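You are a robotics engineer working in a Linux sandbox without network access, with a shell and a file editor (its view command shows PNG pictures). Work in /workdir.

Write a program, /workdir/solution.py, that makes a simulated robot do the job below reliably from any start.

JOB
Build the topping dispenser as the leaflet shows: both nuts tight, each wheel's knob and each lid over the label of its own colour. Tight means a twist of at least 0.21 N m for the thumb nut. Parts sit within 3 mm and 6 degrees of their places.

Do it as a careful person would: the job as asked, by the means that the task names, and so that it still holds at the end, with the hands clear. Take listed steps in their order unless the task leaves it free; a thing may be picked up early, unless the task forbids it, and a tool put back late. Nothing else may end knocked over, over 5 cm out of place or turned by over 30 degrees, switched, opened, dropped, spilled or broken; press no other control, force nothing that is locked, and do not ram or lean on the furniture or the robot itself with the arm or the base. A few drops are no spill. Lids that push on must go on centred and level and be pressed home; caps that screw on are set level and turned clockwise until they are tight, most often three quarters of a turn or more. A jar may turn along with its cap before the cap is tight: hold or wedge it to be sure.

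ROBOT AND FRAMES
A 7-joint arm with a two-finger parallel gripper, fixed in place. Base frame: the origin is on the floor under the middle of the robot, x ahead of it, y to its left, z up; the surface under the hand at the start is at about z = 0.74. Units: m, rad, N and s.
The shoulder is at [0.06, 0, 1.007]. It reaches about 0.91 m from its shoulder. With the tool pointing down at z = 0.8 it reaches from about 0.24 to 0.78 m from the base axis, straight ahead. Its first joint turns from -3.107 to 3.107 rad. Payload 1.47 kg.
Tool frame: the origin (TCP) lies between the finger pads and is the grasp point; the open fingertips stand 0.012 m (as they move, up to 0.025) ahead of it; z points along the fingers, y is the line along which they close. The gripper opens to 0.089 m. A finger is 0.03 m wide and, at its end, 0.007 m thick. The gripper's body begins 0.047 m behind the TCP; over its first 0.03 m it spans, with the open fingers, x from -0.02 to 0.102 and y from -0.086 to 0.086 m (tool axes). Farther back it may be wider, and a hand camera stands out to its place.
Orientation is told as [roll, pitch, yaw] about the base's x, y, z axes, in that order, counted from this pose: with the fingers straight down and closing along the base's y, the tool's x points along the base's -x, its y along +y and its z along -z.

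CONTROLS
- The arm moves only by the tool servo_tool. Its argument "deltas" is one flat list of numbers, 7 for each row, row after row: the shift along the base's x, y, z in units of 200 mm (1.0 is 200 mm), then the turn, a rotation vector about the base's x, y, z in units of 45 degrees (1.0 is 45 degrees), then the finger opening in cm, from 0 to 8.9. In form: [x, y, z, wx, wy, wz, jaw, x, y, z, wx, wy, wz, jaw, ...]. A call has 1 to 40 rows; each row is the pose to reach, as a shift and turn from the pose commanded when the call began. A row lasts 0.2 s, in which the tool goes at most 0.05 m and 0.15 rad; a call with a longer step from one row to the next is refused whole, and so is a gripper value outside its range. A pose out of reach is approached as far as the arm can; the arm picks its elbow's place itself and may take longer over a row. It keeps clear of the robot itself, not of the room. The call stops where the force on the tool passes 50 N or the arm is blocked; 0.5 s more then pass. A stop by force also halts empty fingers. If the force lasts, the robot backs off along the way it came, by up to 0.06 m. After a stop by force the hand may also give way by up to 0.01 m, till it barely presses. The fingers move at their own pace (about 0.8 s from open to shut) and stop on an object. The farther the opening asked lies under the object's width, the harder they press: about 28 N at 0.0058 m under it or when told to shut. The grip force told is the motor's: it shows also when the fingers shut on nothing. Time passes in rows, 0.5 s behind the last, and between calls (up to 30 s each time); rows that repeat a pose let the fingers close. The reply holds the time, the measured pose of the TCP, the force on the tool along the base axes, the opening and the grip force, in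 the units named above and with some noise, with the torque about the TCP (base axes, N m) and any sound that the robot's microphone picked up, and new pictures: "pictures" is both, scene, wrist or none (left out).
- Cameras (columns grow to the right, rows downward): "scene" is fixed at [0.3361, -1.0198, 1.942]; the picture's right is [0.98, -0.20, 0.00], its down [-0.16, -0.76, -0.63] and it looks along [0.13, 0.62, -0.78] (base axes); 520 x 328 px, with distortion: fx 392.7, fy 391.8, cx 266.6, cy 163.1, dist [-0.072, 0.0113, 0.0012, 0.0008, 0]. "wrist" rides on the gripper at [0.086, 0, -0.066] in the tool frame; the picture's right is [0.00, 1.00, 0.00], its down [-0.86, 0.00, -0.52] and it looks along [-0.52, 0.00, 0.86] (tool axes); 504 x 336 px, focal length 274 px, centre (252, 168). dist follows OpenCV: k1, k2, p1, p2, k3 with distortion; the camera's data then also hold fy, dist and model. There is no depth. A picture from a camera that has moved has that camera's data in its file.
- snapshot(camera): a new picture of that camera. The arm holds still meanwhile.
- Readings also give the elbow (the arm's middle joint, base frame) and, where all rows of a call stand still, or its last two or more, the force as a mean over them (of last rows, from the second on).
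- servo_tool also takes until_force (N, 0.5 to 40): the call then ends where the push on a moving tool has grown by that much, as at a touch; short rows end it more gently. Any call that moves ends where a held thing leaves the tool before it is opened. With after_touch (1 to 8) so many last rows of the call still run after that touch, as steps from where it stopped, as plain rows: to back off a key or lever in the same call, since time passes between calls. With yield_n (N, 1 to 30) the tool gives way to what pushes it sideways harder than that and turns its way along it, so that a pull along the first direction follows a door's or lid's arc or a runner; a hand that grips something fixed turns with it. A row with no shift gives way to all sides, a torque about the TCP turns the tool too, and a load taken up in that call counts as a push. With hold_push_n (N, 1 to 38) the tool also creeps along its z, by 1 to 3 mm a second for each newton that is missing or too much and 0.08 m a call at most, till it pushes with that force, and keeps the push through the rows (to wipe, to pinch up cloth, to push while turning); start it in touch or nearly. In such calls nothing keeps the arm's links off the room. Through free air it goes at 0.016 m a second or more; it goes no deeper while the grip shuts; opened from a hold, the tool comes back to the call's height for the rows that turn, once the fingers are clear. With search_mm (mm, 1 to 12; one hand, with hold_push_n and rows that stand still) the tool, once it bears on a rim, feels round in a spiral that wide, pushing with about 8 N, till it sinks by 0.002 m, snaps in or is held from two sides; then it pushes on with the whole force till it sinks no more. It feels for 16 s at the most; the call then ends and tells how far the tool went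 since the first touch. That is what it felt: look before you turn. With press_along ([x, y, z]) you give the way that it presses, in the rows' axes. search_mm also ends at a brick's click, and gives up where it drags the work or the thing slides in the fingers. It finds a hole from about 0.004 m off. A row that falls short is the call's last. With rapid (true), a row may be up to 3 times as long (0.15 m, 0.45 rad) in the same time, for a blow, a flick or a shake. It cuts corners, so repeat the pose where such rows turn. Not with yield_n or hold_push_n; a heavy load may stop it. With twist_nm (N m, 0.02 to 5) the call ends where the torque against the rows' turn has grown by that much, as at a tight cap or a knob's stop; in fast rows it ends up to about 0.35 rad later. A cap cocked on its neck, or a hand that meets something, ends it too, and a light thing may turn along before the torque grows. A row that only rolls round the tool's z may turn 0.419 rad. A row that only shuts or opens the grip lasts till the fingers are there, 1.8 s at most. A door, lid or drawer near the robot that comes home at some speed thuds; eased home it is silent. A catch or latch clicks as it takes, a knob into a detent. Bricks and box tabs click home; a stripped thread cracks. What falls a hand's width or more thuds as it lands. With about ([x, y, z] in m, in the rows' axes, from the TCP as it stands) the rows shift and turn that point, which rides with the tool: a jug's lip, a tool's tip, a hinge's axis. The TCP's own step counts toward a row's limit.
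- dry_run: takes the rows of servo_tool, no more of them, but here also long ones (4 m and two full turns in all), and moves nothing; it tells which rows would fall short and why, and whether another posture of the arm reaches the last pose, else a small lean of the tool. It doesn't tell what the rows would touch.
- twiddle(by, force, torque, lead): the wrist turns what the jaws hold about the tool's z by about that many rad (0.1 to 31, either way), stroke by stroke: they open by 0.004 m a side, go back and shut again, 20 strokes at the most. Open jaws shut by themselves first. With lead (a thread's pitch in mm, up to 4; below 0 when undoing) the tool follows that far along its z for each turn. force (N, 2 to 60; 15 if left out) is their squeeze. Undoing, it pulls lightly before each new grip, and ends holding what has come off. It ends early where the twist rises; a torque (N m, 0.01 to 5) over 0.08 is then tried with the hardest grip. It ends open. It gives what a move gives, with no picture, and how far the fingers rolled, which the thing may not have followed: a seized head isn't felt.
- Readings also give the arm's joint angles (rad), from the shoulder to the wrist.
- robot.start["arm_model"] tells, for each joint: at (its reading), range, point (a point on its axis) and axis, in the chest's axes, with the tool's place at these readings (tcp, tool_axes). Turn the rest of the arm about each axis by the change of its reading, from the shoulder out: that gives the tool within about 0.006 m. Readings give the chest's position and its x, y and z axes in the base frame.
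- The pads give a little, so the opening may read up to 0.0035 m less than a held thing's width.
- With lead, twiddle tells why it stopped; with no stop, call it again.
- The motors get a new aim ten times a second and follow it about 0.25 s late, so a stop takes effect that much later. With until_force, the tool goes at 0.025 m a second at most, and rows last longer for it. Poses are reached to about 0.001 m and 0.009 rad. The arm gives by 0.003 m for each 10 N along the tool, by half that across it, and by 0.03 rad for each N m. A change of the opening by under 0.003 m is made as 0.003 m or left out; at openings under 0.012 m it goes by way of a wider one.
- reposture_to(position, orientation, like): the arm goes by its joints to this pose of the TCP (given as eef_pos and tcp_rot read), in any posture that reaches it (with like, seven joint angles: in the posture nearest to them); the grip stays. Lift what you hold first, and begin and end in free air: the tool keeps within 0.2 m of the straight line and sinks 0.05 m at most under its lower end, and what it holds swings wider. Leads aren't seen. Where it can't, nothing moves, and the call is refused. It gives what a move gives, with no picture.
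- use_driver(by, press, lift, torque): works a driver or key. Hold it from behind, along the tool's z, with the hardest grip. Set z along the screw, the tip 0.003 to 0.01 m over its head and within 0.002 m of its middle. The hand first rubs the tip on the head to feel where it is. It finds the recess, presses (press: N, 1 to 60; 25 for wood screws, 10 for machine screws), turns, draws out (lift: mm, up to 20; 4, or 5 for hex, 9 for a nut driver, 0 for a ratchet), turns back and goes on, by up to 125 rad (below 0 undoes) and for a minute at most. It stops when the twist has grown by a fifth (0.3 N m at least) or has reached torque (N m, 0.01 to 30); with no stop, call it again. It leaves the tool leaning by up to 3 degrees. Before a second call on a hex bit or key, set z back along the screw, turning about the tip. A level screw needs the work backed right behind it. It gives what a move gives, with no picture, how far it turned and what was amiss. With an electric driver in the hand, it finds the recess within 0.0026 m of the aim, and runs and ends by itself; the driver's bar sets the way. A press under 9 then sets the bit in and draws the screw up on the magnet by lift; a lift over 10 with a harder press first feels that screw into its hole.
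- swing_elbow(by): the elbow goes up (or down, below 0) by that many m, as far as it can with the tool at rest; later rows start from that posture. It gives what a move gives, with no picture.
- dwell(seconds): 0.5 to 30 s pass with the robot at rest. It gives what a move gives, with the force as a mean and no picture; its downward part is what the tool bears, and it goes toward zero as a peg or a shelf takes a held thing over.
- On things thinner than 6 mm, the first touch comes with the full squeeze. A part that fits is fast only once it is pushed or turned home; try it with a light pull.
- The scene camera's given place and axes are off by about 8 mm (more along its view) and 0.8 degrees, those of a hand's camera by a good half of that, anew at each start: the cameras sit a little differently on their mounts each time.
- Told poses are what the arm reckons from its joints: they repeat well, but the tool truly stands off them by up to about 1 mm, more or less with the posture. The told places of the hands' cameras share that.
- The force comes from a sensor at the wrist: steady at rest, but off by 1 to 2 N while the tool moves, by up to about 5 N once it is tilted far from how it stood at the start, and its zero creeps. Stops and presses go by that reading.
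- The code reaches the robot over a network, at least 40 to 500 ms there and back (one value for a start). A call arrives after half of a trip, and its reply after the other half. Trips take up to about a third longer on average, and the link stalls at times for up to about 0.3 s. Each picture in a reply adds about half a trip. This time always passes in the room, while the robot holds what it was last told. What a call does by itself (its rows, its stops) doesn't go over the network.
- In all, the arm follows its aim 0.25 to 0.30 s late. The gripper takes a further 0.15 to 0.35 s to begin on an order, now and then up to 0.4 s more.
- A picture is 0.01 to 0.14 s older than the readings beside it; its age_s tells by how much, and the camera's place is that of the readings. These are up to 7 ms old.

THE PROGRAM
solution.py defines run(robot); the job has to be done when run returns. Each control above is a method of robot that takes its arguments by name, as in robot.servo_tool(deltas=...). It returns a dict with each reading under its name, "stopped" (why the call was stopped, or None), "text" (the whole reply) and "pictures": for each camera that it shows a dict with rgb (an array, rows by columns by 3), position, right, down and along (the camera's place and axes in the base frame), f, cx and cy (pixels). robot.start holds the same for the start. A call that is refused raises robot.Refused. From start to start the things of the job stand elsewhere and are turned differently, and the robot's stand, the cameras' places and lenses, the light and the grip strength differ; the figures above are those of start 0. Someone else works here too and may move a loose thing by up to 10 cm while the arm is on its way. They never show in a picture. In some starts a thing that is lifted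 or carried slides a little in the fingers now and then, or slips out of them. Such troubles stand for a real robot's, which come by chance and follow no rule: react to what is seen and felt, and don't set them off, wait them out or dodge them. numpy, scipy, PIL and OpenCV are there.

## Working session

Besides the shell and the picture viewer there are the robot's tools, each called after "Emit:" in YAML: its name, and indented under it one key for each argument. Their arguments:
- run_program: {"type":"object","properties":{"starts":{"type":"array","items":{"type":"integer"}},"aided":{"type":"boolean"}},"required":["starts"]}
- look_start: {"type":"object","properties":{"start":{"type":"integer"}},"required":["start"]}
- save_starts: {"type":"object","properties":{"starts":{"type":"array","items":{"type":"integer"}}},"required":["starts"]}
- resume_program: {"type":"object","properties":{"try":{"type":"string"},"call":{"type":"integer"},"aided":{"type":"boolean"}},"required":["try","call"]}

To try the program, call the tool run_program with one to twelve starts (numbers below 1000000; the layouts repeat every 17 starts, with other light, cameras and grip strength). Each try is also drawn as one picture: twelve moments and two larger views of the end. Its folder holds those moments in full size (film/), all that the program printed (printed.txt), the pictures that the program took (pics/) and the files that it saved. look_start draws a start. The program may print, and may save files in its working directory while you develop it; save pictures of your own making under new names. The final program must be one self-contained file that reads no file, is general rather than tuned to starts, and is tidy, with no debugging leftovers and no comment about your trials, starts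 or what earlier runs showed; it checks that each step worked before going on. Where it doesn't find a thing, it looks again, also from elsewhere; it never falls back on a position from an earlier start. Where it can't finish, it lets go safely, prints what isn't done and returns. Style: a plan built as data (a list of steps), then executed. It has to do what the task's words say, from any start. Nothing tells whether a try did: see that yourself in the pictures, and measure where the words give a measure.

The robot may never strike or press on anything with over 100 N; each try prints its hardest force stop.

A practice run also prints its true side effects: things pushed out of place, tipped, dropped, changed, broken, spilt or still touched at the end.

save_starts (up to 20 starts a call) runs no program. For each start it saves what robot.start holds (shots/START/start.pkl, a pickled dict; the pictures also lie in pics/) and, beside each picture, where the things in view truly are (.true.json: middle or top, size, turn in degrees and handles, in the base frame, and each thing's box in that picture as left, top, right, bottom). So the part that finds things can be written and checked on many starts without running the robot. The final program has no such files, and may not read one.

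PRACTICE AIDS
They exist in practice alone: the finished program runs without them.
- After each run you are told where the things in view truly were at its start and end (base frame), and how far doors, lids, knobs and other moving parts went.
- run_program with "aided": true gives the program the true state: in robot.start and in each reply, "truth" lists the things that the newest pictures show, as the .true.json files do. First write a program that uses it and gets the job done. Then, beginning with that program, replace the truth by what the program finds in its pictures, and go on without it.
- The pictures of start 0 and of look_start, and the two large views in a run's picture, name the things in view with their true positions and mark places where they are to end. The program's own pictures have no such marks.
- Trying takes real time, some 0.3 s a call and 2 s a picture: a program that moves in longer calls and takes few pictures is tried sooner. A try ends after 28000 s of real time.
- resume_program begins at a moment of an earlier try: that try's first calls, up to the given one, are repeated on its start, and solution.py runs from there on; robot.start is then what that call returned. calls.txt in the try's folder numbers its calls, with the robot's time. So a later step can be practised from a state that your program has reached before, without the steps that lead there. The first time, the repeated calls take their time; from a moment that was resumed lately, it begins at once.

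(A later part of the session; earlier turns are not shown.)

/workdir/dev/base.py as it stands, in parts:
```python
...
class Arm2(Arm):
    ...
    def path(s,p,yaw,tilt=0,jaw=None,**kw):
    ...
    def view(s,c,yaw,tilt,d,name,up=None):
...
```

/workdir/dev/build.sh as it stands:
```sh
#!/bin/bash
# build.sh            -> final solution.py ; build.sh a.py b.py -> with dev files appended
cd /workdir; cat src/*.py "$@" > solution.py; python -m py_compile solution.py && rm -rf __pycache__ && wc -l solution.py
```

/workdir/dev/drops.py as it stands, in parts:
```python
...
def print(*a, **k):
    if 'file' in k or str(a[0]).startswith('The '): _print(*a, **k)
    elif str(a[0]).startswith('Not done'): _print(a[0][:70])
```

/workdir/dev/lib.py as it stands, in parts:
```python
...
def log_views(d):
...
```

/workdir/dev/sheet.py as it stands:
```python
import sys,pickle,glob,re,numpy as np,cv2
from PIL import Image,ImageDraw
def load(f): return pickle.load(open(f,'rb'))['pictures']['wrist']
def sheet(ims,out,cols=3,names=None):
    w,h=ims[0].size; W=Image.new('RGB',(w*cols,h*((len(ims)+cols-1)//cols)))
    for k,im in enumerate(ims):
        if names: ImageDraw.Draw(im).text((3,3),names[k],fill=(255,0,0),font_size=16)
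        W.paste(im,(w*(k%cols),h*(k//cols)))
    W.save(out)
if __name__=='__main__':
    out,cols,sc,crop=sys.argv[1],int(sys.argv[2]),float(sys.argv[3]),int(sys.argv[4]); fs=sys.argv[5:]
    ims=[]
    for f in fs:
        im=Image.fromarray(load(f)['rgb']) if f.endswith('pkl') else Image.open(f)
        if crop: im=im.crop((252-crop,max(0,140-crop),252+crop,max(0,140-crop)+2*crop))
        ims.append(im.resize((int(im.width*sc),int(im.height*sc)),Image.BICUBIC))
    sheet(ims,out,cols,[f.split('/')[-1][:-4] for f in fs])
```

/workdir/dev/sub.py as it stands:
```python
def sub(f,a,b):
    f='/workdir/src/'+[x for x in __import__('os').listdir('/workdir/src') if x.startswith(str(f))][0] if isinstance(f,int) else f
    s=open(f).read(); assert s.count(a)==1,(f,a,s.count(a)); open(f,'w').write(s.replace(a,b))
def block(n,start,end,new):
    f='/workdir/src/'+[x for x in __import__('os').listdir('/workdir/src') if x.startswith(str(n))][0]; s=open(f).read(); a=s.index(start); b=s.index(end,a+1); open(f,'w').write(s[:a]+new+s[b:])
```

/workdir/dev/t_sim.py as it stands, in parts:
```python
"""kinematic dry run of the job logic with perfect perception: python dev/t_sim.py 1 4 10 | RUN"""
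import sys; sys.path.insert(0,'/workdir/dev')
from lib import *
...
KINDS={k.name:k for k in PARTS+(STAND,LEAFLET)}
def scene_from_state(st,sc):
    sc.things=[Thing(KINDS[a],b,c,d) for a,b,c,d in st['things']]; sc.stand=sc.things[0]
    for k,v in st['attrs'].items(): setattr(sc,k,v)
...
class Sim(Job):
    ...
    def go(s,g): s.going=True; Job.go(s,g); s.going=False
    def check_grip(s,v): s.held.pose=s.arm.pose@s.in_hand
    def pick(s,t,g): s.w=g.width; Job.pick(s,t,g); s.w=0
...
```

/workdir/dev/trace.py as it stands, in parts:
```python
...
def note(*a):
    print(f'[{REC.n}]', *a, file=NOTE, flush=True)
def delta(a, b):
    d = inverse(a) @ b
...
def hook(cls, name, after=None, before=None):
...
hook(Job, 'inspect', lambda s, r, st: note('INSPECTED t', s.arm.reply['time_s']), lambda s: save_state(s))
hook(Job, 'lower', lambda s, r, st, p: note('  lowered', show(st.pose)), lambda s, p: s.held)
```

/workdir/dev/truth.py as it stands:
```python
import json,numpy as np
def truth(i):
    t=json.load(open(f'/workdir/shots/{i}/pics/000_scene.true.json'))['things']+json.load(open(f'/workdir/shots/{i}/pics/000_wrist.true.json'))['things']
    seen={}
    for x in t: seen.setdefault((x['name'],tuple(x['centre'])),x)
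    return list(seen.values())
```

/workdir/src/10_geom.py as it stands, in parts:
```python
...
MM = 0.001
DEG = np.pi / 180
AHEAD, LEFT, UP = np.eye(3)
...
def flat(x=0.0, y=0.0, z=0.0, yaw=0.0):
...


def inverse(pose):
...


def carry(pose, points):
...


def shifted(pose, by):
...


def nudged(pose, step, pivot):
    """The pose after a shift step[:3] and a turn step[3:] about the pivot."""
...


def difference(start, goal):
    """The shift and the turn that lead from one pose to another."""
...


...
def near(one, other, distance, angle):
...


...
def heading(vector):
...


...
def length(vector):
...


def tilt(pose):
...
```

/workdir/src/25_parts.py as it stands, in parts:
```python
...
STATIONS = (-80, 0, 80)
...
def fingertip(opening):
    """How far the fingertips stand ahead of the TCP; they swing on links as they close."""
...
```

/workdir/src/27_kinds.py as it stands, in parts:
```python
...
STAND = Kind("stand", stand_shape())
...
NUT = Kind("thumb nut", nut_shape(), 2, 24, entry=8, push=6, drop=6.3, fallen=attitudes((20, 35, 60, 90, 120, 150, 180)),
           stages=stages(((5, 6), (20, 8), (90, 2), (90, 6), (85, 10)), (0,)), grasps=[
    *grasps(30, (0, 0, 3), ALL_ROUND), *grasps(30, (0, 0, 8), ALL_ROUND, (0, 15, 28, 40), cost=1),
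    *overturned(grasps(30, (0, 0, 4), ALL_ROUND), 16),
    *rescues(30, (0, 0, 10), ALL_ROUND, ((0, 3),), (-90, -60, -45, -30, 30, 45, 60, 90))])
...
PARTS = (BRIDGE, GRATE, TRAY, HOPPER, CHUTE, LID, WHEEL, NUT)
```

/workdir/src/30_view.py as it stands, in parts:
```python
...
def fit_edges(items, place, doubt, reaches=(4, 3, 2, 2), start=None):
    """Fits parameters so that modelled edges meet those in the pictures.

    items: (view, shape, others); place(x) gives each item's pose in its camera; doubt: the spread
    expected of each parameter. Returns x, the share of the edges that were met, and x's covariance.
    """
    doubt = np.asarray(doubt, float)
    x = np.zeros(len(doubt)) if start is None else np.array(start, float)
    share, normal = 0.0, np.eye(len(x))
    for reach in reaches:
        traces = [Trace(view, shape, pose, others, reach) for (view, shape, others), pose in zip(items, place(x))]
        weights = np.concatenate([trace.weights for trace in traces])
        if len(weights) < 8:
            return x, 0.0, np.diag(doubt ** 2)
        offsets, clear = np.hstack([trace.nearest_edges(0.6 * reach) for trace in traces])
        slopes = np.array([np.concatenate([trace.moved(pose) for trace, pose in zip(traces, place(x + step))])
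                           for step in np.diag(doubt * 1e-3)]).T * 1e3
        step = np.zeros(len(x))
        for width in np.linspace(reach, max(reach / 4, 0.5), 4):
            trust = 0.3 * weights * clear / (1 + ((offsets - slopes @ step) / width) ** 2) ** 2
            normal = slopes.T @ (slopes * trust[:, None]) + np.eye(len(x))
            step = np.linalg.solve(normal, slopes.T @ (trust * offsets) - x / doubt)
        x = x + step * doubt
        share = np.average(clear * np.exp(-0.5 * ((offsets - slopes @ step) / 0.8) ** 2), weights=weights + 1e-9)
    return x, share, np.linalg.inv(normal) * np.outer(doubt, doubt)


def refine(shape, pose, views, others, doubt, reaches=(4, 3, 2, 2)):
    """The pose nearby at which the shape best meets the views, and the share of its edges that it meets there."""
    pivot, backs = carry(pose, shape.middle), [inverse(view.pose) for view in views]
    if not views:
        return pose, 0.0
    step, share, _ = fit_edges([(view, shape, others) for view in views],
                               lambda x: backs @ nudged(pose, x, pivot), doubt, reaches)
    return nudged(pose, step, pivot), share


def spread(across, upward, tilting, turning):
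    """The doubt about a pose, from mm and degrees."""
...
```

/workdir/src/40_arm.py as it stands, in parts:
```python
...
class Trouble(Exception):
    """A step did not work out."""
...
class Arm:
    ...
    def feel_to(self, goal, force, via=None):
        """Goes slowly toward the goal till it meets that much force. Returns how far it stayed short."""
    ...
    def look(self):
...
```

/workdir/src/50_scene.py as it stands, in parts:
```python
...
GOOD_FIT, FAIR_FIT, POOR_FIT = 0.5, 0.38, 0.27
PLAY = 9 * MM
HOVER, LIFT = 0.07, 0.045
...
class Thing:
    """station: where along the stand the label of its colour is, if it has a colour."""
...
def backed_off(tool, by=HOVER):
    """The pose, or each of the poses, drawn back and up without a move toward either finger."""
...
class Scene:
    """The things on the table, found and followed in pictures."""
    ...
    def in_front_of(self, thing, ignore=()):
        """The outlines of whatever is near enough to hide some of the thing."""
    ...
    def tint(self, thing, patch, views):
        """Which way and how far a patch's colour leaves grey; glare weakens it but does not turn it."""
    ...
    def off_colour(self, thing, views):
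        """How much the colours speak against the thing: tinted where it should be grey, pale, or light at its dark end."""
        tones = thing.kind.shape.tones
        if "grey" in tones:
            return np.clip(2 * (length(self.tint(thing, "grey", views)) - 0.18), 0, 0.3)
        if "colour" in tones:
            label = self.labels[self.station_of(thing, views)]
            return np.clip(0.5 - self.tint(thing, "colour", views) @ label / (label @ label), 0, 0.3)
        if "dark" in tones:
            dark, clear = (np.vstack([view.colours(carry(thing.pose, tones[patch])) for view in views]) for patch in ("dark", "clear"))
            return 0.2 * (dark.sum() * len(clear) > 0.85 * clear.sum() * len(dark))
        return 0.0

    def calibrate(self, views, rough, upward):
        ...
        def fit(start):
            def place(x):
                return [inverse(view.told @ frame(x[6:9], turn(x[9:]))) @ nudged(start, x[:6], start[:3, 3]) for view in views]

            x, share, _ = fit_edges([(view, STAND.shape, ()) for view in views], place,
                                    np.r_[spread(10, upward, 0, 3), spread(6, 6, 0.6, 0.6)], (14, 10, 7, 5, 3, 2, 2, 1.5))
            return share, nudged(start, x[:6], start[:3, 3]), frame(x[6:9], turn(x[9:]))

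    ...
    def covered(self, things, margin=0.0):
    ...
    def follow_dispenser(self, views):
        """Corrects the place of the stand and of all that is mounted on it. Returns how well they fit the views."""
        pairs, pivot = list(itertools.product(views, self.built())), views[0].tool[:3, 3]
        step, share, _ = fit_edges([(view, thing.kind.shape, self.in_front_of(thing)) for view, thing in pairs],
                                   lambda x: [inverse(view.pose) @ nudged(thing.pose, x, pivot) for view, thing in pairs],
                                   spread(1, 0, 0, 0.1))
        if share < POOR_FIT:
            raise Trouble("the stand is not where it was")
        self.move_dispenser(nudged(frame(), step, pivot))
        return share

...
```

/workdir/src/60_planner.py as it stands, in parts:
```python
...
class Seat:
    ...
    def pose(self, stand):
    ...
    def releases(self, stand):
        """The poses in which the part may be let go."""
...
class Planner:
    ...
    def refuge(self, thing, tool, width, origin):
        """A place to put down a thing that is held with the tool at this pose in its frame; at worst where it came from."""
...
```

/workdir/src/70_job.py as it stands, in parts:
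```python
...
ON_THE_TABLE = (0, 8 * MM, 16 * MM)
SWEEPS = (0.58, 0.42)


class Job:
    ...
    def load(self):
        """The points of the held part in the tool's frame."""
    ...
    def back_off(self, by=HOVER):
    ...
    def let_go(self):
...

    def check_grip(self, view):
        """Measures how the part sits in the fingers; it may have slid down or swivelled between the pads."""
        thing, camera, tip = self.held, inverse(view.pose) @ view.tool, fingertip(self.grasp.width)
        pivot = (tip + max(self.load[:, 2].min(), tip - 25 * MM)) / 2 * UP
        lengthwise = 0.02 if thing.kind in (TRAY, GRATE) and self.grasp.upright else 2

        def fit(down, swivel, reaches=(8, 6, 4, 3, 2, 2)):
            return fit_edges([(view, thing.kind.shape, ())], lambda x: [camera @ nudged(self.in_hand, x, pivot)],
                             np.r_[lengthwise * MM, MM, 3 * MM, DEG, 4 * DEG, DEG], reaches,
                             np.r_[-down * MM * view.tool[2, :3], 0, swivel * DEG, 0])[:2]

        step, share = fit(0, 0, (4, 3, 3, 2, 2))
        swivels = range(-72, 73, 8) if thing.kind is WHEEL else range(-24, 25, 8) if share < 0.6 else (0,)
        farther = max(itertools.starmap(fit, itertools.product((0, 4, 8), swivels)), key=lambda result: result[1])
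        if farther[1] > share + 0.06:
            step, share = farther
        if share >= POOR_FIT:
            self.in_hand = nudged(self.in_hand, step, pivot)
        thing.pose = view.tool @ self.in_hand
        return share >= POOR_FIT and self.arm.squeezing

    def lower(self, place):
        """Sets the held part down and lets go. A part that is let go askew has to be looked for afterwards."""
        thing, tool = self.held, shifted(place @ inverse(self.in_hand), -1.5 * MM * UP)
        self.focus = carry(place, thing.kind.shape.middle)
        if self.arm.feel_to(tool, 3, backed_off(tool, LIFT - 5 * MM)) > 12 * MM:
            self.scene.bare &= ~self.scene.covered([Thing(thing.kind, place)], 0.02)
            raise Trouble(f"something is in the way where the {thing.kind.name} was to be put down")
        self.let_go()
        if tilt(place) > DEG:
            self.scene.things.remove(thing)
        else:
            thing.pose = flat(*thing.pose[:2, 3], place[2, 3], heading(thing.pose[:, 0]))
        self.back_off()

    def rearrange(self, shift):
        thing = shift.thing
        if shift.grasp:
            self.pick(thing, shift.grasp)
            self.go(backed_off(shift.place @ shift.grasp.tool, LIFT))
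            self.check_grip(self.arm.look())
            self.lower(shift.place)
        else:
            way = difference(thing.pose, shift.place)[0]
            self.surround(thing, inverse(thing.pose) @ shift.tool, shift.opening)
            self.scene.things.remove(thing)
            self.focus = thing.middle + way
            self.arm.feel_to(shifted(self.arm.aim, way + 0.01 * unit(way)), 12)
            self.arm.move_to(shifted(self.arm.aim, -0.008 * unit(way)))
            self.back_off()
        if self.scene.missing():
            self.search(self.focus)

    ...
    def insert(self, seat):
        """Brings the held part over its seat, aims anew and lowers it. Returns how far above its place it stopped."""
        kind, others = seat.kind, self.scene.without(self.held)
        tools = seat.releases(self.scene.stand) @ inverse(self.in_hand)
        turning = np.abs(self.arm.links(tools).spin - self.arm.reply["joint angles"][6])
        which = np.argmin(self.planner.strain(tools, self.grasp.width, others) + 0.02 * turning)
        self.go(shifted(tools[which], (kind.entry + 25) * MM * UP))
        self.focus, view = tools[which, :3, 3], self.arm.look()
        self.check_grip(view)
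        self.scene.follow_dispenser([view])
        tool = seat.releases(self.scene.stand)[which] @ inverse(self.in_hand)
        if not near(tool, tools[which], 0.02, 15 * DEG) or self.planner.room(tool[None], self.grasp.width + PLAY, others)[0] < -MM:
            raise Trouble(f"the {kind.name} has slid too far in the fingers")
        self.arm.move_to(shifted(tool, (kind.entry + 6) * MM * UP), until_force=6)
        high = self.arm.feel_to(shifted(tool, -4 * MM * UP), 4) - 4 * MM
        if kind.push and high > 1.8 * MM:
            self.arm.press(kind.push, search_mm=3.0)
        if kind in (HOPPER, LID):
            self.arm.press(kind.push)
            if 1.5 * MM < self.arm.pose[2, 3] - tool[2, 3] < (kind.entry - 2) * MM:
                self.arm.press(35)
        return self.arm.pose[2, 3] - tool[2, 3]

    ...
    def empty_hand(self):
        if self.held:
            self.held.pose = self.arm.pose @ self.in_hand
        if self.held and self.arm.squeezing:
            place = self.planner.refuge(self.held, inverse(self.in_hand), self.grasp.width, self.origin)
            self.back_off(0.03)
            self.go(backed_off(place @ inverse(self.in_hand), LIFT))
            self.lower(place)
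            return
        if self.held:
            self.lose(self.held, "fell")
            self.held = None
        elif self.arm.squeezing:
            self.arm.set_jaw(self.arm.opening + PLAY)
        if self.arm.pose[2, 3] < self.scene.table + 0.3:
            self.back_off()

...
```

```bash
cd /workdir && cat > /tmp/e.py <<'EOF'
import sys; sys.path.insert(0,'/workdir/dev')
from sub import *
sub(70,'''    def check_grip(self, view):
        """Measures how the part sits in the fingers; it may have slid down or swivelled between the pads."""
        thing, camera, tip = self.held, inverse(view.pose) @ view.tool, fingertip(self.grasp.width)
''','''    def check_grip(self, view):
        """Measures how far the part has slid down or swivelled between the pads. Returns whether it was seen there."""
        thing, camera, tip = self.held, inverse(view.pose) @ view.tool, fingertip(self.grasp.width)
        if not self.arm.squeezing:
            raise Trouble(f"the {thing.kind.name} slipped out of the fingers")
''')
sub(70,'''        return share >= POOR_FIT and self.arm.squeezing
''','''        return share >= POOR_FIT
''')
block(70,'    def lower(self, place):','        else:\n            way = difference(thing.pose, shift.place)','''    def put_down(self, place):
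        """Carries the held part to the place and lets it go. One that may end askew has to be looked for afterwards."""
        thing, planned = self.held, place @ inverse(self.in_hand)
        self.go(backed_off(planned, LIFT))
        seen = self.check_grip(self.arm.look())
        self.focus, tool = carry(place, thing.kind.shape.middle), shifted(place @ inverse(self.in_hand), -1.5 * MM * UP)
        if not near(tool, planned, *MOST_SLIDE):
            raise Trouble(f"the {thing.kind.name} has slid too far in the fingers")
        if self.arm.feel_to(tool, 3, backed_off(tool, LIFT - 5 * MM)) > 12 * MM and seen:
            self.scene.bare &= ~self.scene.covered([Thing(thing.kind, place)], 0.02)
            raise Trouble(f"something is in the way where the {thing.kind.name} was to be put down")
        self.let_go()
        if seen and tilt(place) < DEG:
            thing.pose = flat(*thing.pose[:2, 3], place[2, 3], heading(thing.pose[:, 0]))
        else:
            self.scene.things.remove(thing)
        self.back_off()

    def rearrange(self, shift):
        thing = shift.thing
        if shift.grasp:
            self.pick(thing, shift.grasp)
            self.put_down(shift.place)
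''')
sub(70,'''        self.check_grip(view)
        self.scene.follow_dispenser([view])
        tool = seat.releases(self.scene.stand)[which] @ inverse(self.in_hand)
        if not near(tool, tools[which], 0.02, 15 * DEG) or self.planner.room(tool[None], self.grasp.width + PLAY, others)[0] < -MM:
''','''        seen = self.check_grip(view)
        self.scene.follow_dispenser([view])
        tool = seat.releases(self.scene.stand)[which] @ inverse(self.in_hand)
        room = self.planner.room(tool[None], self.grasp.width + PLAY, others)[0]
        if not (seen and near(tool, tools[which], *MOST_SLIDE) and room > -MM):
''')
sub(70,'''            place = self.planner.refuge(self.held, inverse(self.in_hand), self.grasp.width, self.origin)
            self.back_off(0.03)
            self.go(backed_off(place @ inverse(self.in_hand), LIFT))
            self.lower(place)
            return
''','''            self.back_off(0.03)
            self.check_grip(self.arm.look())
            self.put_down(self.planner.refuge(self.held, inverse(self.in_hand), self.grasp.width, self.origin))
            return
''')
sub(70,'''SWEEPS = (0.58, 0.42)
''','''SWEEPS = (0.58, 0.42)
MOST_SLIDE = (0.02, 15 * DEG)
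''')
# covariance no longer returned
sub(30,'''Returns x, the share of the edges that were met, and x's covariance.''','''Returns x and the share of the edges that were met.''')
sub(30,'''    share, normal = 0.0, np.eye(len(x))
''','''    share = 0.0
''')
sub(30,'''return x, 0.0, np.diag(doubt ** 2)''','return x, 0.0')
sub(30,'''    return x, share, np.linalg.inv(normal) * np.outer(doubt, doubt)''','    return x, share')
sub(30,'''    step, share, _ = fit_edges([(view, shape, others) for view in views],
                               lambda x: backs @ nudged(pose, x, pivot), doubt, reaches)''','''    step, share = fit_edges([(view, shape, others) for view in views], lambda x: backs @ nudged(pose, x, pivot), doubt, reaches)''')
sub(50,'''            x, share, _ = fit_edges([(view, STAND.shape, ()) for view in views], place,
                                    np.r_''','''            x, share = fit_edges([(view, STAND.shape, ()) for view in views], place,
                                 np.r_''')
sub(50,'''        step, share, _ = fit_edges([(view, thing.kind.shape, self.in_front_of(thing)) for view, thing in pairs],
                                   lambda x: [inverse(view.pose) @ nudged(thing.pose, x, pivot) for view, thing in pairs],
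                                   spread(1, 0, 0, 0.1))''','''        step, share = fit_edges([(view, thing.kind.shape, self.in_front_of(thing)) for view, thing in pairs],
                                lambda x: [inverse(view.pose) @ nudged(thing.pose, x, pivot) for view, thing in pairs],
                                spread(1, 0, 0, 0.1))''')
sub(70,'''0, swivel * DEG, 0])[:2]''','''0, swivel * DEG, 0])''')
sub('/workdir/dev/t_sim.py','def check_grip(s,v): s.held.pose=s.arm.pose@s.in_hand','def check_grip(s,v): s.held.pose=s.arm.pose@s.in_hand; return True')
sub('/workdir/dev/trace.py',"hook(Job, 'lower',","hook(Job, 'felt', lambda s, r, st, t: note('felt', delta(t.pose, r)))\nhook(Job, 'put_down',")
EOF
python /tmp/e.py && grep -n "fit_edges" src/*.py && cat dev/lib.py | head -60 && ls runs | tail -30
```

```text
src/30_view.py:143:def fit_edges(items, place, doubt, reaches=(4, 3, 2, 2), start=None):
src/30_view.py:175:    step, share = fit_edges([(view, shape, others) for view in views], lambda x: backs @ nudged(pose, x, pivot), doubt, reaches)
src/50_scene.py:181:            x, share = fit_edges([(view, STAND.shape, ()) for view in views], place,
src/50_scene.py:266:        step, share = fit_edges([(view, thing.kind.shape, self.in_front_of(thing)) for view, thing in pairs],
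src/70_job.py:220:            return fit_edges([(view, thing.kind.shape, ())], lambda x: [camera @ nudged(self.in_hand, x, pivot)],
import sys,glob,pickle,time,json,re
sys.path.insert(0,'/workdir/dev')
for _f in sorted(glob.glob('/workdir/src/*.py')): exec(compile(open(_f).read(),_f,'exec'))
from PIL import Image
from sheet import sheet
from truth import truth
np.set_printoptions(precision=3,suppress=True,linewidth=200)
def draw(v,items,sc=3,crop=True,others=()):
    im=cv2.resize(v.rgb,None,fx=sc,fy=sc,interpolation=cv2.INTER_CUBIC); pts=[]
    for shape,pose in items:
        t=Trace(v,shape,inverse(v.pose)@pose,others,2)
        if not len(t.pixels): continue
        off,cl=t.nearest_edges(1.2)
        for p,o,c in zip(t.pixels,off,cl):
            q=((p+.5)*sc-.5); cv2.circle(im,tuple((q*16).astype(int)),18,(0,255,0) if abs(o)<.8 and c>.3 else (255,0,0),-1,cv2.LINE_AA,4)
        pts.append(t.pixels)
    im=Image.fromarray(im)
    if crop and pts:
        P=np.vstack(pts); c=(P.min(0)+P.max(0))/2*sc; h=max(np.ptp(P,axis=0))*sc*.62
        im=im.crop((c[0]-h,c[1]-h,c[0]+h,c[1]+h))
    return im.resize((400,400),Image.BICUBIC) if crop else im
def show(p): return f'({p[0,3]*1000:.1f},{p[1,3]*1000:.1f},{p[2,3]*1000:.1f}) yaw {heading(p[:,0])/DEG:.1f} tilt {np.arccos(np.clip(abs(p[2,2]),0,1))/DEG:.1f}'
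def load_log(d):
    L=pickle.load(open(f'/workdir/runs/{d}/log.pkl','rb'))
    for l in L:
        for p in l.get('reply',{}).get('pictures',{}).values(): p['rgb']=cv2.imdecode(p['rgb'],1)
    return L
def log_views(d):
    L=load_log(d); s=L[0]['reply']
    tool=frame(s['eef_pos'],Rotation.from_euler('xyz',s['tcp_rot']).as_matrix()@FINGERS_DOWN)
    eye=Eye(inverse(tool)@camera_pose(s['pictures']['wrist'])); op=s['opening']; V=[]
    for l in L[1:]:
        if 'reply' not in l: continue
        op=l['reply'].get('opening',op)
        if 'wrist' in l['reply']['pictures']:
            v=View(l['reply']['pictures']['wrist'],eye,op); v.n=l['n']; v.truth=l['reply'].get('truth'); V.append(v)
    return L,eye,V
def plot(scene,size=480,extra=()):
    c=scene.chart; im=np.dstack([scene.bare*60+170]*3).astype(np.uint8); im=cv2.resize(im,None,fx=2,fy=2)
    for t in list(scene.things)+list(extra):
        col={None:(0,0,0),-80:(150,0,220),0:(255,120,0),80:(0,160,0)}[t.station]
        if t.kind is HOPPER: col=(0,100,255)
        for ce,h in t.kind.shape.boxes:
            P=carry(t.pose,ce+h*np.array(list(itertools.product((-1,1),repeat=3))))
            if t.kind is LEAFLET: P=P[1::2]
            cv2.polylines(im,[cv2.convexHull(((P[:,:2]-c.low)/c.CELL*2).astype(np.int32))],True,col,2)
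    im=np.ascontiguousarray(im.transpose(1,0,2)[::-1,::-1]); k=size/max(im.shape); im=cv2.resize(im,None,fx=k,fy=k,interpolation=cv2.INTER_AREA)
    out=Image.new('RGB',(size,size)); out.paste(Image.fromarray(im)); return out
def against_truth(scene,TT):
    out=[]
    for t in TT:
        k=[k for k in PARTS+(STAND,) if t['name'].endswith(k.name)]
        if not k: continue
        k=k[0]; c=[x for x in scene.things if x.kind is k]
        if not c: out.append('NO '+t['name']); continue
        x=min(c,key=lambda x:length(x.middle-t['centre'])); e=length(x.middle-t['centre'])*1000; a=wrap((heading(x.pose[:,0])-t['yaw']*DEG)*k.symmetry)/k.symmetry/DEG
        col={None:'',-80:'purple',0:'orange',80:'green'}[x.station]
        if e>2.2 or (abs(a)>2 and k is not NUT) or not t['name'].startswith(col): out.append(f"{t['name']} {e:.1f}mm {a:.0f}deg {col}")
    return out
008_start13
008_start5
009_start0
009_start15
010_start15
010_start2
010_start3
011_start26
011_start6
012_start1
012_start10
012_start15
012_start4
013_start12
013_start14
013_start15
013_start7
013_start9
014_start102
014_start104
014_start105
014_start107
014_start108
014_start109
014_start110
014_start111
014_start113
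014_start114
014_start115
014_start118
```

```bash
cd /workdir && cat > dev/t_col.py <<'EOF'
"""colour penalties of all logged candidates; python dev/t_col.py RUN..."""
import sys,os; sys.path.insert(0,'/workdir/dev')
from t_sim import *
def stock_views(d):
    L,eye,V=log_views(d); st=[l for l in L if l['name']=='state'][0]; eye.error=st['error']
    cal=[int(l[1:].split(']')[0]) for l in open(f'/workdir/runs/{d}/note.txt') if ' cal ' in l]
    n0=max(c for c in cal if c<st['n'])
    sc=Scene(); scene_from_state(st,sc); C=[v for v in V if v.n<=n0][-6:]
    sc.labels={x:sc.tint(sc.stand,x,C) for x in STATIONS}
    return sc,[v for v in V if n0<v.n<=st['n']]
if __name__=='__main__':
  for d in sys.argv[1:]:
    if not os.path.exists(f'/tmp/cand_{d}.pkl'): continue
    sc,V=stock_views(d); out=[]
    for name,pose,share,ok,im in pickle.load(open(f'/tmp/cand_{d}.pkl','rb')):
        t=Thing(KINDS[name],pose); out.append((name,share,sc.off_colour(t,V),ok))
    print(d,' | '.join(k.name[:6]+' '+' '.join(('' if o[3] else '!')+f'{o[1]*100:.0f}'+(f'-{o[2]*100:.0f}' if o[2] else '') for o in out if o[0]==k.name) for k in PARTS),flush=True)
EOF
ls /tmp/cand_* | wc -l; OMP_NUM_THREADS=1 python dev/t_col.py $(ls runs | grep -E '^01[234]')
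```

```text
20
012_start1 bridge 80 !68 !33 !18 !18 !20 !29 !42 !9 !41 | grate 81 !43 | crumb  72 | hopper 68 69 63 !38-20 | chute 80 80 76 !40-14 !36-19 | lid 77 69 66 !50-30 !53-1 !49 !43 | paddle 72 67 67 !36 | thumb  83 84 !73-16
012_start10 bridge 69 !33 !27 | grate 73 !38 | crumb  59 | hopper 53 59 55 !36-20 !36-20 | chute 73 67 65 !38 | lid 70 62 62 !55-30 !42 | paddle 68 59 56 | thumb  76 71 !67-30
012_start15 bridge 83 !62 !11 !14 !3 !12 !15 !23 | grate 80 !41 | crumb  64 | hopper 65 63 58 !38-20 | chute 83 77 75 !43 !38 | lid 72 64 66 !58-30 !49-2 | paddle 67 66 66 | thumb  80 75 !74-30 !43
012_start4 bridge 81 !52 !11 !18 !19 !10 !10 !22 | grate 80 !42 | crumb  64 | hopper 61 64 63 | chute 81 80 74 !50-7 !37 | lid 79 65 59 !52-1 !50-17 !39 | paddle 70 68 66 !40 | thumb  84 86
013_start12 bridge 84 !90 !15 !12 !40 !32 !32 !38 | grate 81 !43 | crumb  59 !31 | hopper 68 69 67 !39-20 | chute 88 87 87 | lid 83 69 71 !66-30 !66-30 !14-30 | paddle 66 64 57 | thumb  77 72 !75-16
013_start14 bridge 85 !80 !20 !15 !20 !19 !4 !23 !4 !38 | grate 81 !44 | crumb  70 !70 | hopper 76 71 67 !38-20 | chute 84 83 79 !39-6 | lid 73 73 69 !69-30 !63-30 !54 !41-30 | paddle 70 71 70 | thumb  86 85 !75-25
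013_start15 bridge 81 !58 !11 !12 !16 !4 !14 !12 | grate 81 !42 | crumb  63 | hopper 65 62 58 !39-20 | chute 81 80 76 !41 | lid 72 65 65 !57-30 !50-5 !48 | paddle 67 67 65 | thumb  80 73 !76-30 !39
013_start7 bridge 81 !65 !19 !17 !16 !16 !11 !13 !21 !28 !38 | grate 81 !42 | crumb  69 | hopper 74 70 67 !40-20 | chute 83 83 79 !36 | lid 77 76 69 !56-30 !60-30 !42-30 | paddle 75 73 72 !39 | thumb  88 88 !67-30
013_start9 bridge 82 !60 !31 !16 !10 !6 !28 !19 !37 | grate 79 !44 | crumb  72 !45 | hopper 70 70 65 | chute 80 76 80 !38 | lid 74 72 68 !61-30 !57-30 | paddle 71 68 59 !43 | thumb  83 83 !72-30 !31-9
014_start102 bridge 71 !77 !47 !44 !25 !31 !43 !39 | grate 77 !40 !38 | crumb  69 !39-14 | hopper 65 62 60 !41 | chute 70 72 68 !42-9 !38-9 | lid 66 73 66 !62-30 !49 !51-20 | paddle 64 66 64 | thumb  76 75 !72-30
014_start104 bridge 83 !65 !30 !15 !28 !34 !28 !12 !22 !33 | grate 85 !41 | crumb  70 !38 | hopper 74 72 70 !41-20 | chute 85 81 81 !55-17 | lid 73 75 65 !57-30 !61-30 !59-9 !40 | paddle 75 77 74 | thumb  87 88 !74-30 !38
014_start105 bridge 70 !51 !37 !24 !44 !40 !9 | grate 78 !41 | crumb  68 !38-25 | hopper 63 62 62 !45-20 !36-20 | chute 72 69 69 !37 | lid 72 66 69 !64-30 !58-30 !45 !43-7 | paddle 67 63 63 !37 | thumb  77 73 !67-23 !39-2 !37
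014_start108 bridge 80 !75 !17 !23 | grate 78 !47 | crumb  69 | hopper 75 70 68 | chute 80 77 76 !46-15 | lid 78 73 67 !51-30 !56-30 !39 | paddle 64 67 65 | thumb  83 78 !72-30 !38
014_start109 bridge 66 !70 !37 !25 !40 !37 | grate 71 !40 | crumb  60 | hopper 65 59 54 !39-20 | chute 63 62 58 !37 | lid 68 67 !69-30 57 !65-30 !60-9 !54-1 | paddle 63 61 58 !40 !39-7 | thumb  68 66 !68-30
014_start110 bridge 79 !73 !37 !38 !12 !45 | grate 79 !39 !42 | crumb  59 | hopper 67 64 63 !40-20 | chute 83 77 71 !49-16 !42-3 !37 | lid 75 70 69 !59-30 !64-30 !53-7 | paddle 73 64 66 !39 | thumb  78 80 !68-29
014_start111 bridge 75 !54 !25 !10 !11 | grate 70 !37 | crumb  63 | hopper 60 60 54 | chute 70 69 69 !38 !36-2 | lid 72 67 67 !50-30 !51-30 !48-1 | paddle 66 61 65 | thumb  79 76 !72-25
014_start113 bridge 60 !55 !37 !25 | grate 68 !43 | crumb  63 | hopper 55 52 56 !44-20 | chute 60 55 59 !38-7 !37 | lid 65 64 56 !65-30 !55-30 !42 | paddle 56 58 52 !36 | thumb  75-27 65 !63
014_start114 bridge 66 !67 !28 !15 !39 !37 | grate 71 !40 | crumb  61 !39 | hopper 59 56 56 | chute 68 61 57 | lid 63 59 63 | paddle 57 58 52 | thumb  70 65 !74-10
014_start115 bridge 72 !65 !13 !20 !14 !18 | grate 67 !36 | crumb  59 | hopper 57 59 54 !40-20 !36-20 | chute 73 70 65 | lid 75 69 67 !60-30 !56-30 !50-30 | paddle 66 60 56 !42 | thumb  80 76 !65-20
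014_start118 bridge 76 !66 !31 !20 !6 !2 !12 !39 !37 | grate 82 !41 | crumb  63 | hopper 75 66 67 | chute 76 75 78 !38-6 !44 !37-15 | lid 70 73 69 !66-30 !71-30 !53-7 !46-2 !42-30 | paddle 69 68 70 !39 | thumb  79 80 !75-30 !38
```

```bash
cd /workdir && (OMP_NUM_THREADS=1 python dev/t_sim.py 0 1 2 3 4 5 6 7 8 > /tmp/s1.txt 2>&1 & OMP_NUM_THREADS=1 python dev/t_sim.py 9 10 11 12 13 14 15 16 > /tmp/s2.txt 2>&1; wait); cat /tmp/s1.txt /tmp/s2.txt | cut -c1-420
```

```text
0 cpu 22 move 445s reach 0.644 park paddle wheel r0.75>0.60 lean15 | park lid r0.58>0.57 lean15 | park lid r0.79>0.60 lean28
1 cpu 21 move 472s reach 0.644 PUSH grate r0.80>0.70 lean50 | park chute r0.76>0.61 lean15 | park paddle wheel r0.60>0.60 lean0 | park lid r0.59>0.57 lean15
2 cpu 19 move 429s reach 0.644 park hopper r0.74>0.62 lean15 | park lid r0.77>0.60 lean15
3 cpu 20 move 488s reach 0.644 park thumb nut r0.74>0.66 lean15 | park paddle wheel r0.75>0.59 lean15 | park hopper r0.73>0.68 lean15 | park lid r0.84>0.58 lean40
4 cpu 17 move 468s reach 0.644 park paddle wheel r0.83>0.69 lean58 early | park thumb nut r0.81>0.69 lean28 | park paddle wheel r0.70>0.69 lean0
5 cpu 18 move 436s reach 0.644 park hopper r0.78>0.57 lean15 | park hopper r0.79>0.67 lean28
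6 cpu 18 move 425s reach 0.644 park hopper r0.74>0.56 lean15 | park lid r0.53>0.58 lean15
7 cpu 22 move 476s reach 0.644 park lid r0.70>0.60 lean0 early | park hopper r0.76>0.60 lean15 | park lid r0.75>0.55 lean28 | park lid r0.84>0.60 lean50
8 cpu 19 move 429s reach 0.644 park chute r0.72>0.59 lean15
9 cpu 23 move 483s reach 0.644 SPIN [-2.6] None [] | park chute r0.55>0.58 lean15 | park hopper r0.86>0.64 lean58 | park lid r0.78>0.59 lean15 | park lid r0.73>0.57 lean28
10 cpu 27 move 507s reach 0.644 park lid r0.66>0.58 lean0 early | park thumb nut r0.74>0.64 lean15 | park hopper r0.75>0.66 lean15 | park chute r0.82>0.68 lean28 | park paddle wheel r0.64>0.64 lean0 | park hopper r0.79>0.66 lean20
11 cpu 19 move 450s reach 0.644 SPIN [-2.6] None [] | park hopper r0.72>0.57 lean15 | park hopper r0.80>0.68 lean28 | park lid r0.86>0.61 lean40
12 cpu 18 move 448s reach 0.644 park paddle wheel r0.23>0.56 lean0 | park hopper r0.76>0.62 lean15 | park hopper r0.81>0.59 lean40
13 cpu 23 move 461s reach 0.644 park thumb nut r0.73>0.62 lean15 | park chute r0.82>0.68 lean28 | park lid r0.64>0.58 lean15
14 cpu 22 move 465s reach 0.644 park lid r0.67>0.61 lean0 early | park hopper r0.73>0.53 lean15 | park hopper r0.87>0.66 lean50 | park lid r0.80>0.60 lean28
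15 cpu 17 move 422s reach 0.644 park hopper r0.77>0.61 lean15
16 cpu 19 move 436s reach 0.644 park hopper r0.86>0.58 lean40 early | park thumb nut r0.72>0.67 lean15
```

```bash
cd /workdir && cat > /tmp/t.py <<'EOF'
import sys,os; sys.path.insert(0,'/workdir/dev')
from t_col import *
ims=[]
for d in sys.argv[1:]:
    if not os.path.exists(f'/tmp/cand_{d}.pkl'): continue
    sc,V=stock_views(d); out=[]
    for name,pose,share,ok,im in pickle.load(open(f'/tmp/cand_{d}.pkl','rb')):
        t=Thing(KINDS[name],pose)
        if 'grey' in t.kind.shape.tones and share>.5:
            out.append(f'{name[:5]} {length(sc.tint(t,"grey",V))*100:.0f}')
            if t.kind is NUT and d in('014_start114','013_start12','012_start1','014_start115'): ims.append(im)
    print(d,' '.join(out))
Image.fromarray(np.hstack(ims)).save('/tmp/n.png')
EOF
OMP_NUM_THREADS=1 python /tmp/t.py $(ls runs | grep -E '^01[234]'); grep -n "def nut_shape" -A12 src/25_parts.py
```

```text
012_start1 crumb 3 chute 13 chute 7 chute 8 thumb 3 thumb 1 thumb 26
012_start10 crumb 3 chute 13 chute 12 chute 6 thumb 6 thumb 5 thumb 33
012_start15 crumb 3 chute 13 chute 10 chute 3 thumb 3 thumb 6 thumb 35
012_start4 crumb 3 chute 11 chute 10 chute 7 thumb 1 thumb 4
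013_start12 crumb 3 chute 3 chute 6 chute 3 thumb 1 thumb 1 thumb 26
013_start14 crumb 3 crumb 10 chute 8 chute 5 chute 10 thumb 5 thumb 2 thumb 31
013_start15 crumb 3 chute 13 chute 9 chute 3 thumb 3 thumb 6 thumb 37
013_start7 crumb 3 chute 11 chute 9 chute 14 thumb 3 thumb 2 thumb 39
013_start9 crumb 3 chute 7 chute 7 chute 9 thumb 5 thumb 6 thumb 35
014_start102 crumb 3 chute 12 chute 6 chute 14 thumb 4 thumb 4 thumb 33
014_start104 crumb 1 chute 10 chute 10 chute 8 chute 27 thumb 3 thumb 4 thumb 38
014_start105 crumb 3 chute 12 chute 5 chute 9 thumb 3 thumb 2 thumb 30
014_start108 crumb 3 chute 12 chute 12 chute 8 thumb 2 thumb 4 thumb 34
014_start109 crumb 3 chute 13 chute 9 chute 8 thumb 5 thumb 8 thumb 34
014_start110 crumb 3 chute 11 chute 17 chute 9 thumb 3 thumb 2 thumb 33
014_start111 crumb 3 chute 10 chute 8 chute 7 thumb 2 thumb 3 thumb 30
014_start113 crumb 3 chute 10 chute 11 chute 6 thumb 31 thumb 4 thumb 4
014_start114 crumb 2 chute 5 chute 9 chute 6 thumb 1 thumb 4 thumb 23
014_start115 crumb 3 chute 10 chute 11 chute 7 thumb 2 thumb 3 thumb 28
014_start118 crumb 2 chute 10 chute 6 chute 8 thumb 3 thumb 3 thumb 33
50:def nut_shape():
51-    shape = Shape().rod((0, 0, 5.3), (0, 0, 15.6), 14.8).bulk(29, 13, 5, 16).bulk(13, 29, 5, 16).bulk(13, 13, 0, 5)
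52-    shape.rod((0, 0, 0), (0, 0, 5), 8, weight=0.5).circle((0, 0, 0), 8, weight=0.5).circle((0, 0, 0), 4, weight=0.5)
53-    shape.tone("grey", (-7, 7), (-7, 7), 10)
54-    return shape.circle((0, 0, 15.6), 14.6).circle((0, 0, 5.3), 14.7).circle((0, 0, 16), 4, weight=0.5)
55-
56-
57-def chute_shape():
58-    shape = Shape().walls(52, 58, 3, 22, 60).block(52, 58, 22, 25).block(34, 34, 8, 22).block(30, 30, 0, 8)
59-    shape.bulk(52, 58, 22, 60).bulk(32, 32, 0, 22).rectangle(30, 30, 0, weight=0.6).uprights(34.5, 34.5, 8, 22, 0.6)
60-    shape.tone("grey", (-20, 20), (-22, 0, 22), 23.5)
61-    for side in (-1, 1):
62-        shape.line((side * 26, -28, 60), (side * 26, 28, 60)).line((side * 23, -25, 60), (side * 23, 25, 60))
```

View /tmp/n.png

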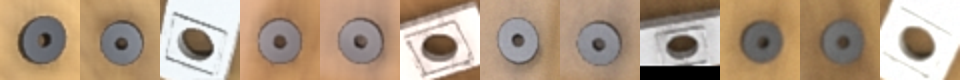

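```bash
cd /workdir && cat > /tmp/e.py <<'EOF'
import sys; sys.path.insert(0,'/workdir/dev')
from sub import *
sub(50,'''(length(self.tint(thing, "grey", views)) - 0.18)''','''(length(self.tint(thing, "grey", views)) - (0.11 if thing.kind is NUT else 0.18))''')
EOF
python /tmp/e.py && dev/build.sh dev/wrap.py dev/trace.py && (OMP_NUM_THREADS=1 timeout 550 python dev/t_fall.py 0 13 > /tmp/s1.txt 2>&1 & OMP_NUM_THREADS=1 timeout 550 python dev/t_fall.py 13 26 > /tmp/s2.txt 2>&1; wait); cat /tmp/s1.txt /tmp/s2.txt | cut -c1-220
```

```text
2101 solution.py
0 thumb nut 180 [0.23 0.13] r0.67 top-64 ok 5s park r0.67>0.56 lean0 tilt 180>180 | park r0.56>0.57 lean28 tilt 180>90 | park r0.57>0.57 lean32 tilt 90>0
1 thumb nut 90 [0.22 0.04] r0.68 top132 ok 3s park r0.69>0.70 lean0 tilt 90>90 | park r0.70>0.69 lean32 tilt 90>0
2 chute 90 [-0.2  -0.14] r0.44 top-104 ok 2s park r0.45>0.59 lean40 tilt 90>0
3 chute 90 [-0.38  0.1 ] r0.66 top128 ok 2s park r0.68>0.51 lean62 tilt 90>0
4 chute 64 [-0.16  0.15] r0.66 top46 ok 2s park r0.64>0.64 lean6 tilt 64>0
5 chute 180 [-0.36  0.06] r0.62 top-145 ok 3s park r0.62>0.64 lean20 tilt 180>90 | park r0.64>0.65 lean32 tilt 90>0
6 hopper 90 [0.03 0.12] r0.62 top-51 ok 2s park r0.59>0.59 lean20 tilt 90>0 | CLOSE 5 None | CLOSE 5 hopper
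7 hopper 90 [0.13 0.12] r0.64 top143 ok 4s park r0.68>0.60 lean0 tilt 90>90 | park r0.60>0.58 lean40 tilt 90>0 | SPIN [-0.9 -1.1 -0.1  2.3  3.5  4.1] ['rearrange', 'rearrange', 'put_down', 'go']
8 hopper 180 [-0.22  0.11] r0.63 top59 ok 3s park r0.63>0.56 lean20 tilt 180>90 | park r0.56>0.61 lean32 tilt 90>0
9 lid 180 [-0.26 -0.17] r0.24 top-69 ok 4s park r0.24>0.56 lean0 tilt 180>140 | park r0.56>0.58 lean30 tilt 140>45
10 lid 145 [-0.34 -0.06] r0.50 top-73 ok 3s park r0.49>0.57 lean35 tilt 145>45
11 lid 145 [-0.32 -0.06] r0.54 top18 ok 2s park r0.53>0.57 lean35 tilt 145>45
12 paddle wheel 90 [0.07 0.12] r0.60 top-145 ok 4s PUSH r0.62>0.61 lean0 tilt 90>90 | park r0.61>0.56 lean32 tilt 90>0
13 thumb nut 180 [0.22 0.06] r0.60 top46 ok 3s park r0.60>0.57 lean28 tilt 180>90 | park r0.57>0.57 lean32 tilt 90>0
14 thumb nut 90 [0.36 0.05] r0.52 top170 ok 3s park r0.53>0.58 lean30 tilt 90>5
15 chute 90 [-0.38 -0.11] r0.59 top-132 ok 2s park r0.61>0.55 lean62 tilt 90>0
16 chute 90 [-0.22  0.04] r0.62 top73 ok 6s PUSH r0.62>0.66 lean20 tilt 90>90 | park r0.66>0.62 lean0 tilt 90>90 | park r0.62>0.60 lean32 tilt 90>0
17 chute 64 [-0.11  0.12] r0.63 top-34 ok 2s park r0.61>0.65 lean6 tilt 64>0
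18 chute 180 [-0.31  0.  ] r0.62 top159 ok 4s park r0.62>0.54 lean20 tilt 180>90 | park r0.54>0.58 lean40 tilt 90>0
19 hopper 90 [-0.19  0.11] r0.67 top-19 ok 4s park r0.63>0.53 lean0 tilt 90>90 | park r0.53>0.58 lean32 tilt 90>0
20 hopper 90 [0.06 0.16] r0.66 top-56 ok 4s park r0.64>0.52 lean0 tilt 90>90 | park r0.52>0.58 lean32 tilt 90>0
21 hopper 180 [0.05 0.12] r0.57 top-129 ok 3s park r0.57>0.54 lean30 tilt 180>90 | park r0.54>0.57 lean32 tilt 90>0
22 lid 180 [-0.31 -0.1 ] r0.45 top-89 ok 5s park r0.45>0.57 lean20 tilt 180>140 | park r0.57>0.58 lean30 tilt 140>45
23 lid 145 [-0.28 -0.02] r0.54 top43 ok 3s park r0.53>0.56 lean35 tilt 145>45
24 lid 145 [-0.17 -0.12] r0.31 top168 ok 6s PUSH r0.32>0.26 lean0 tilt 145>145 | park r0.26>0.55 lean5 tilt 145>145 | park r0.55>0.58 lean35 tilt 145>45
25 paddle wheel 90 [ 0.02 -0.09] r0.40 top-117 ok 3s PUSH r0.41>0.39 lean0 tilt 90>90 | park r0.39>0.54 lean62 tilt 90>0
```

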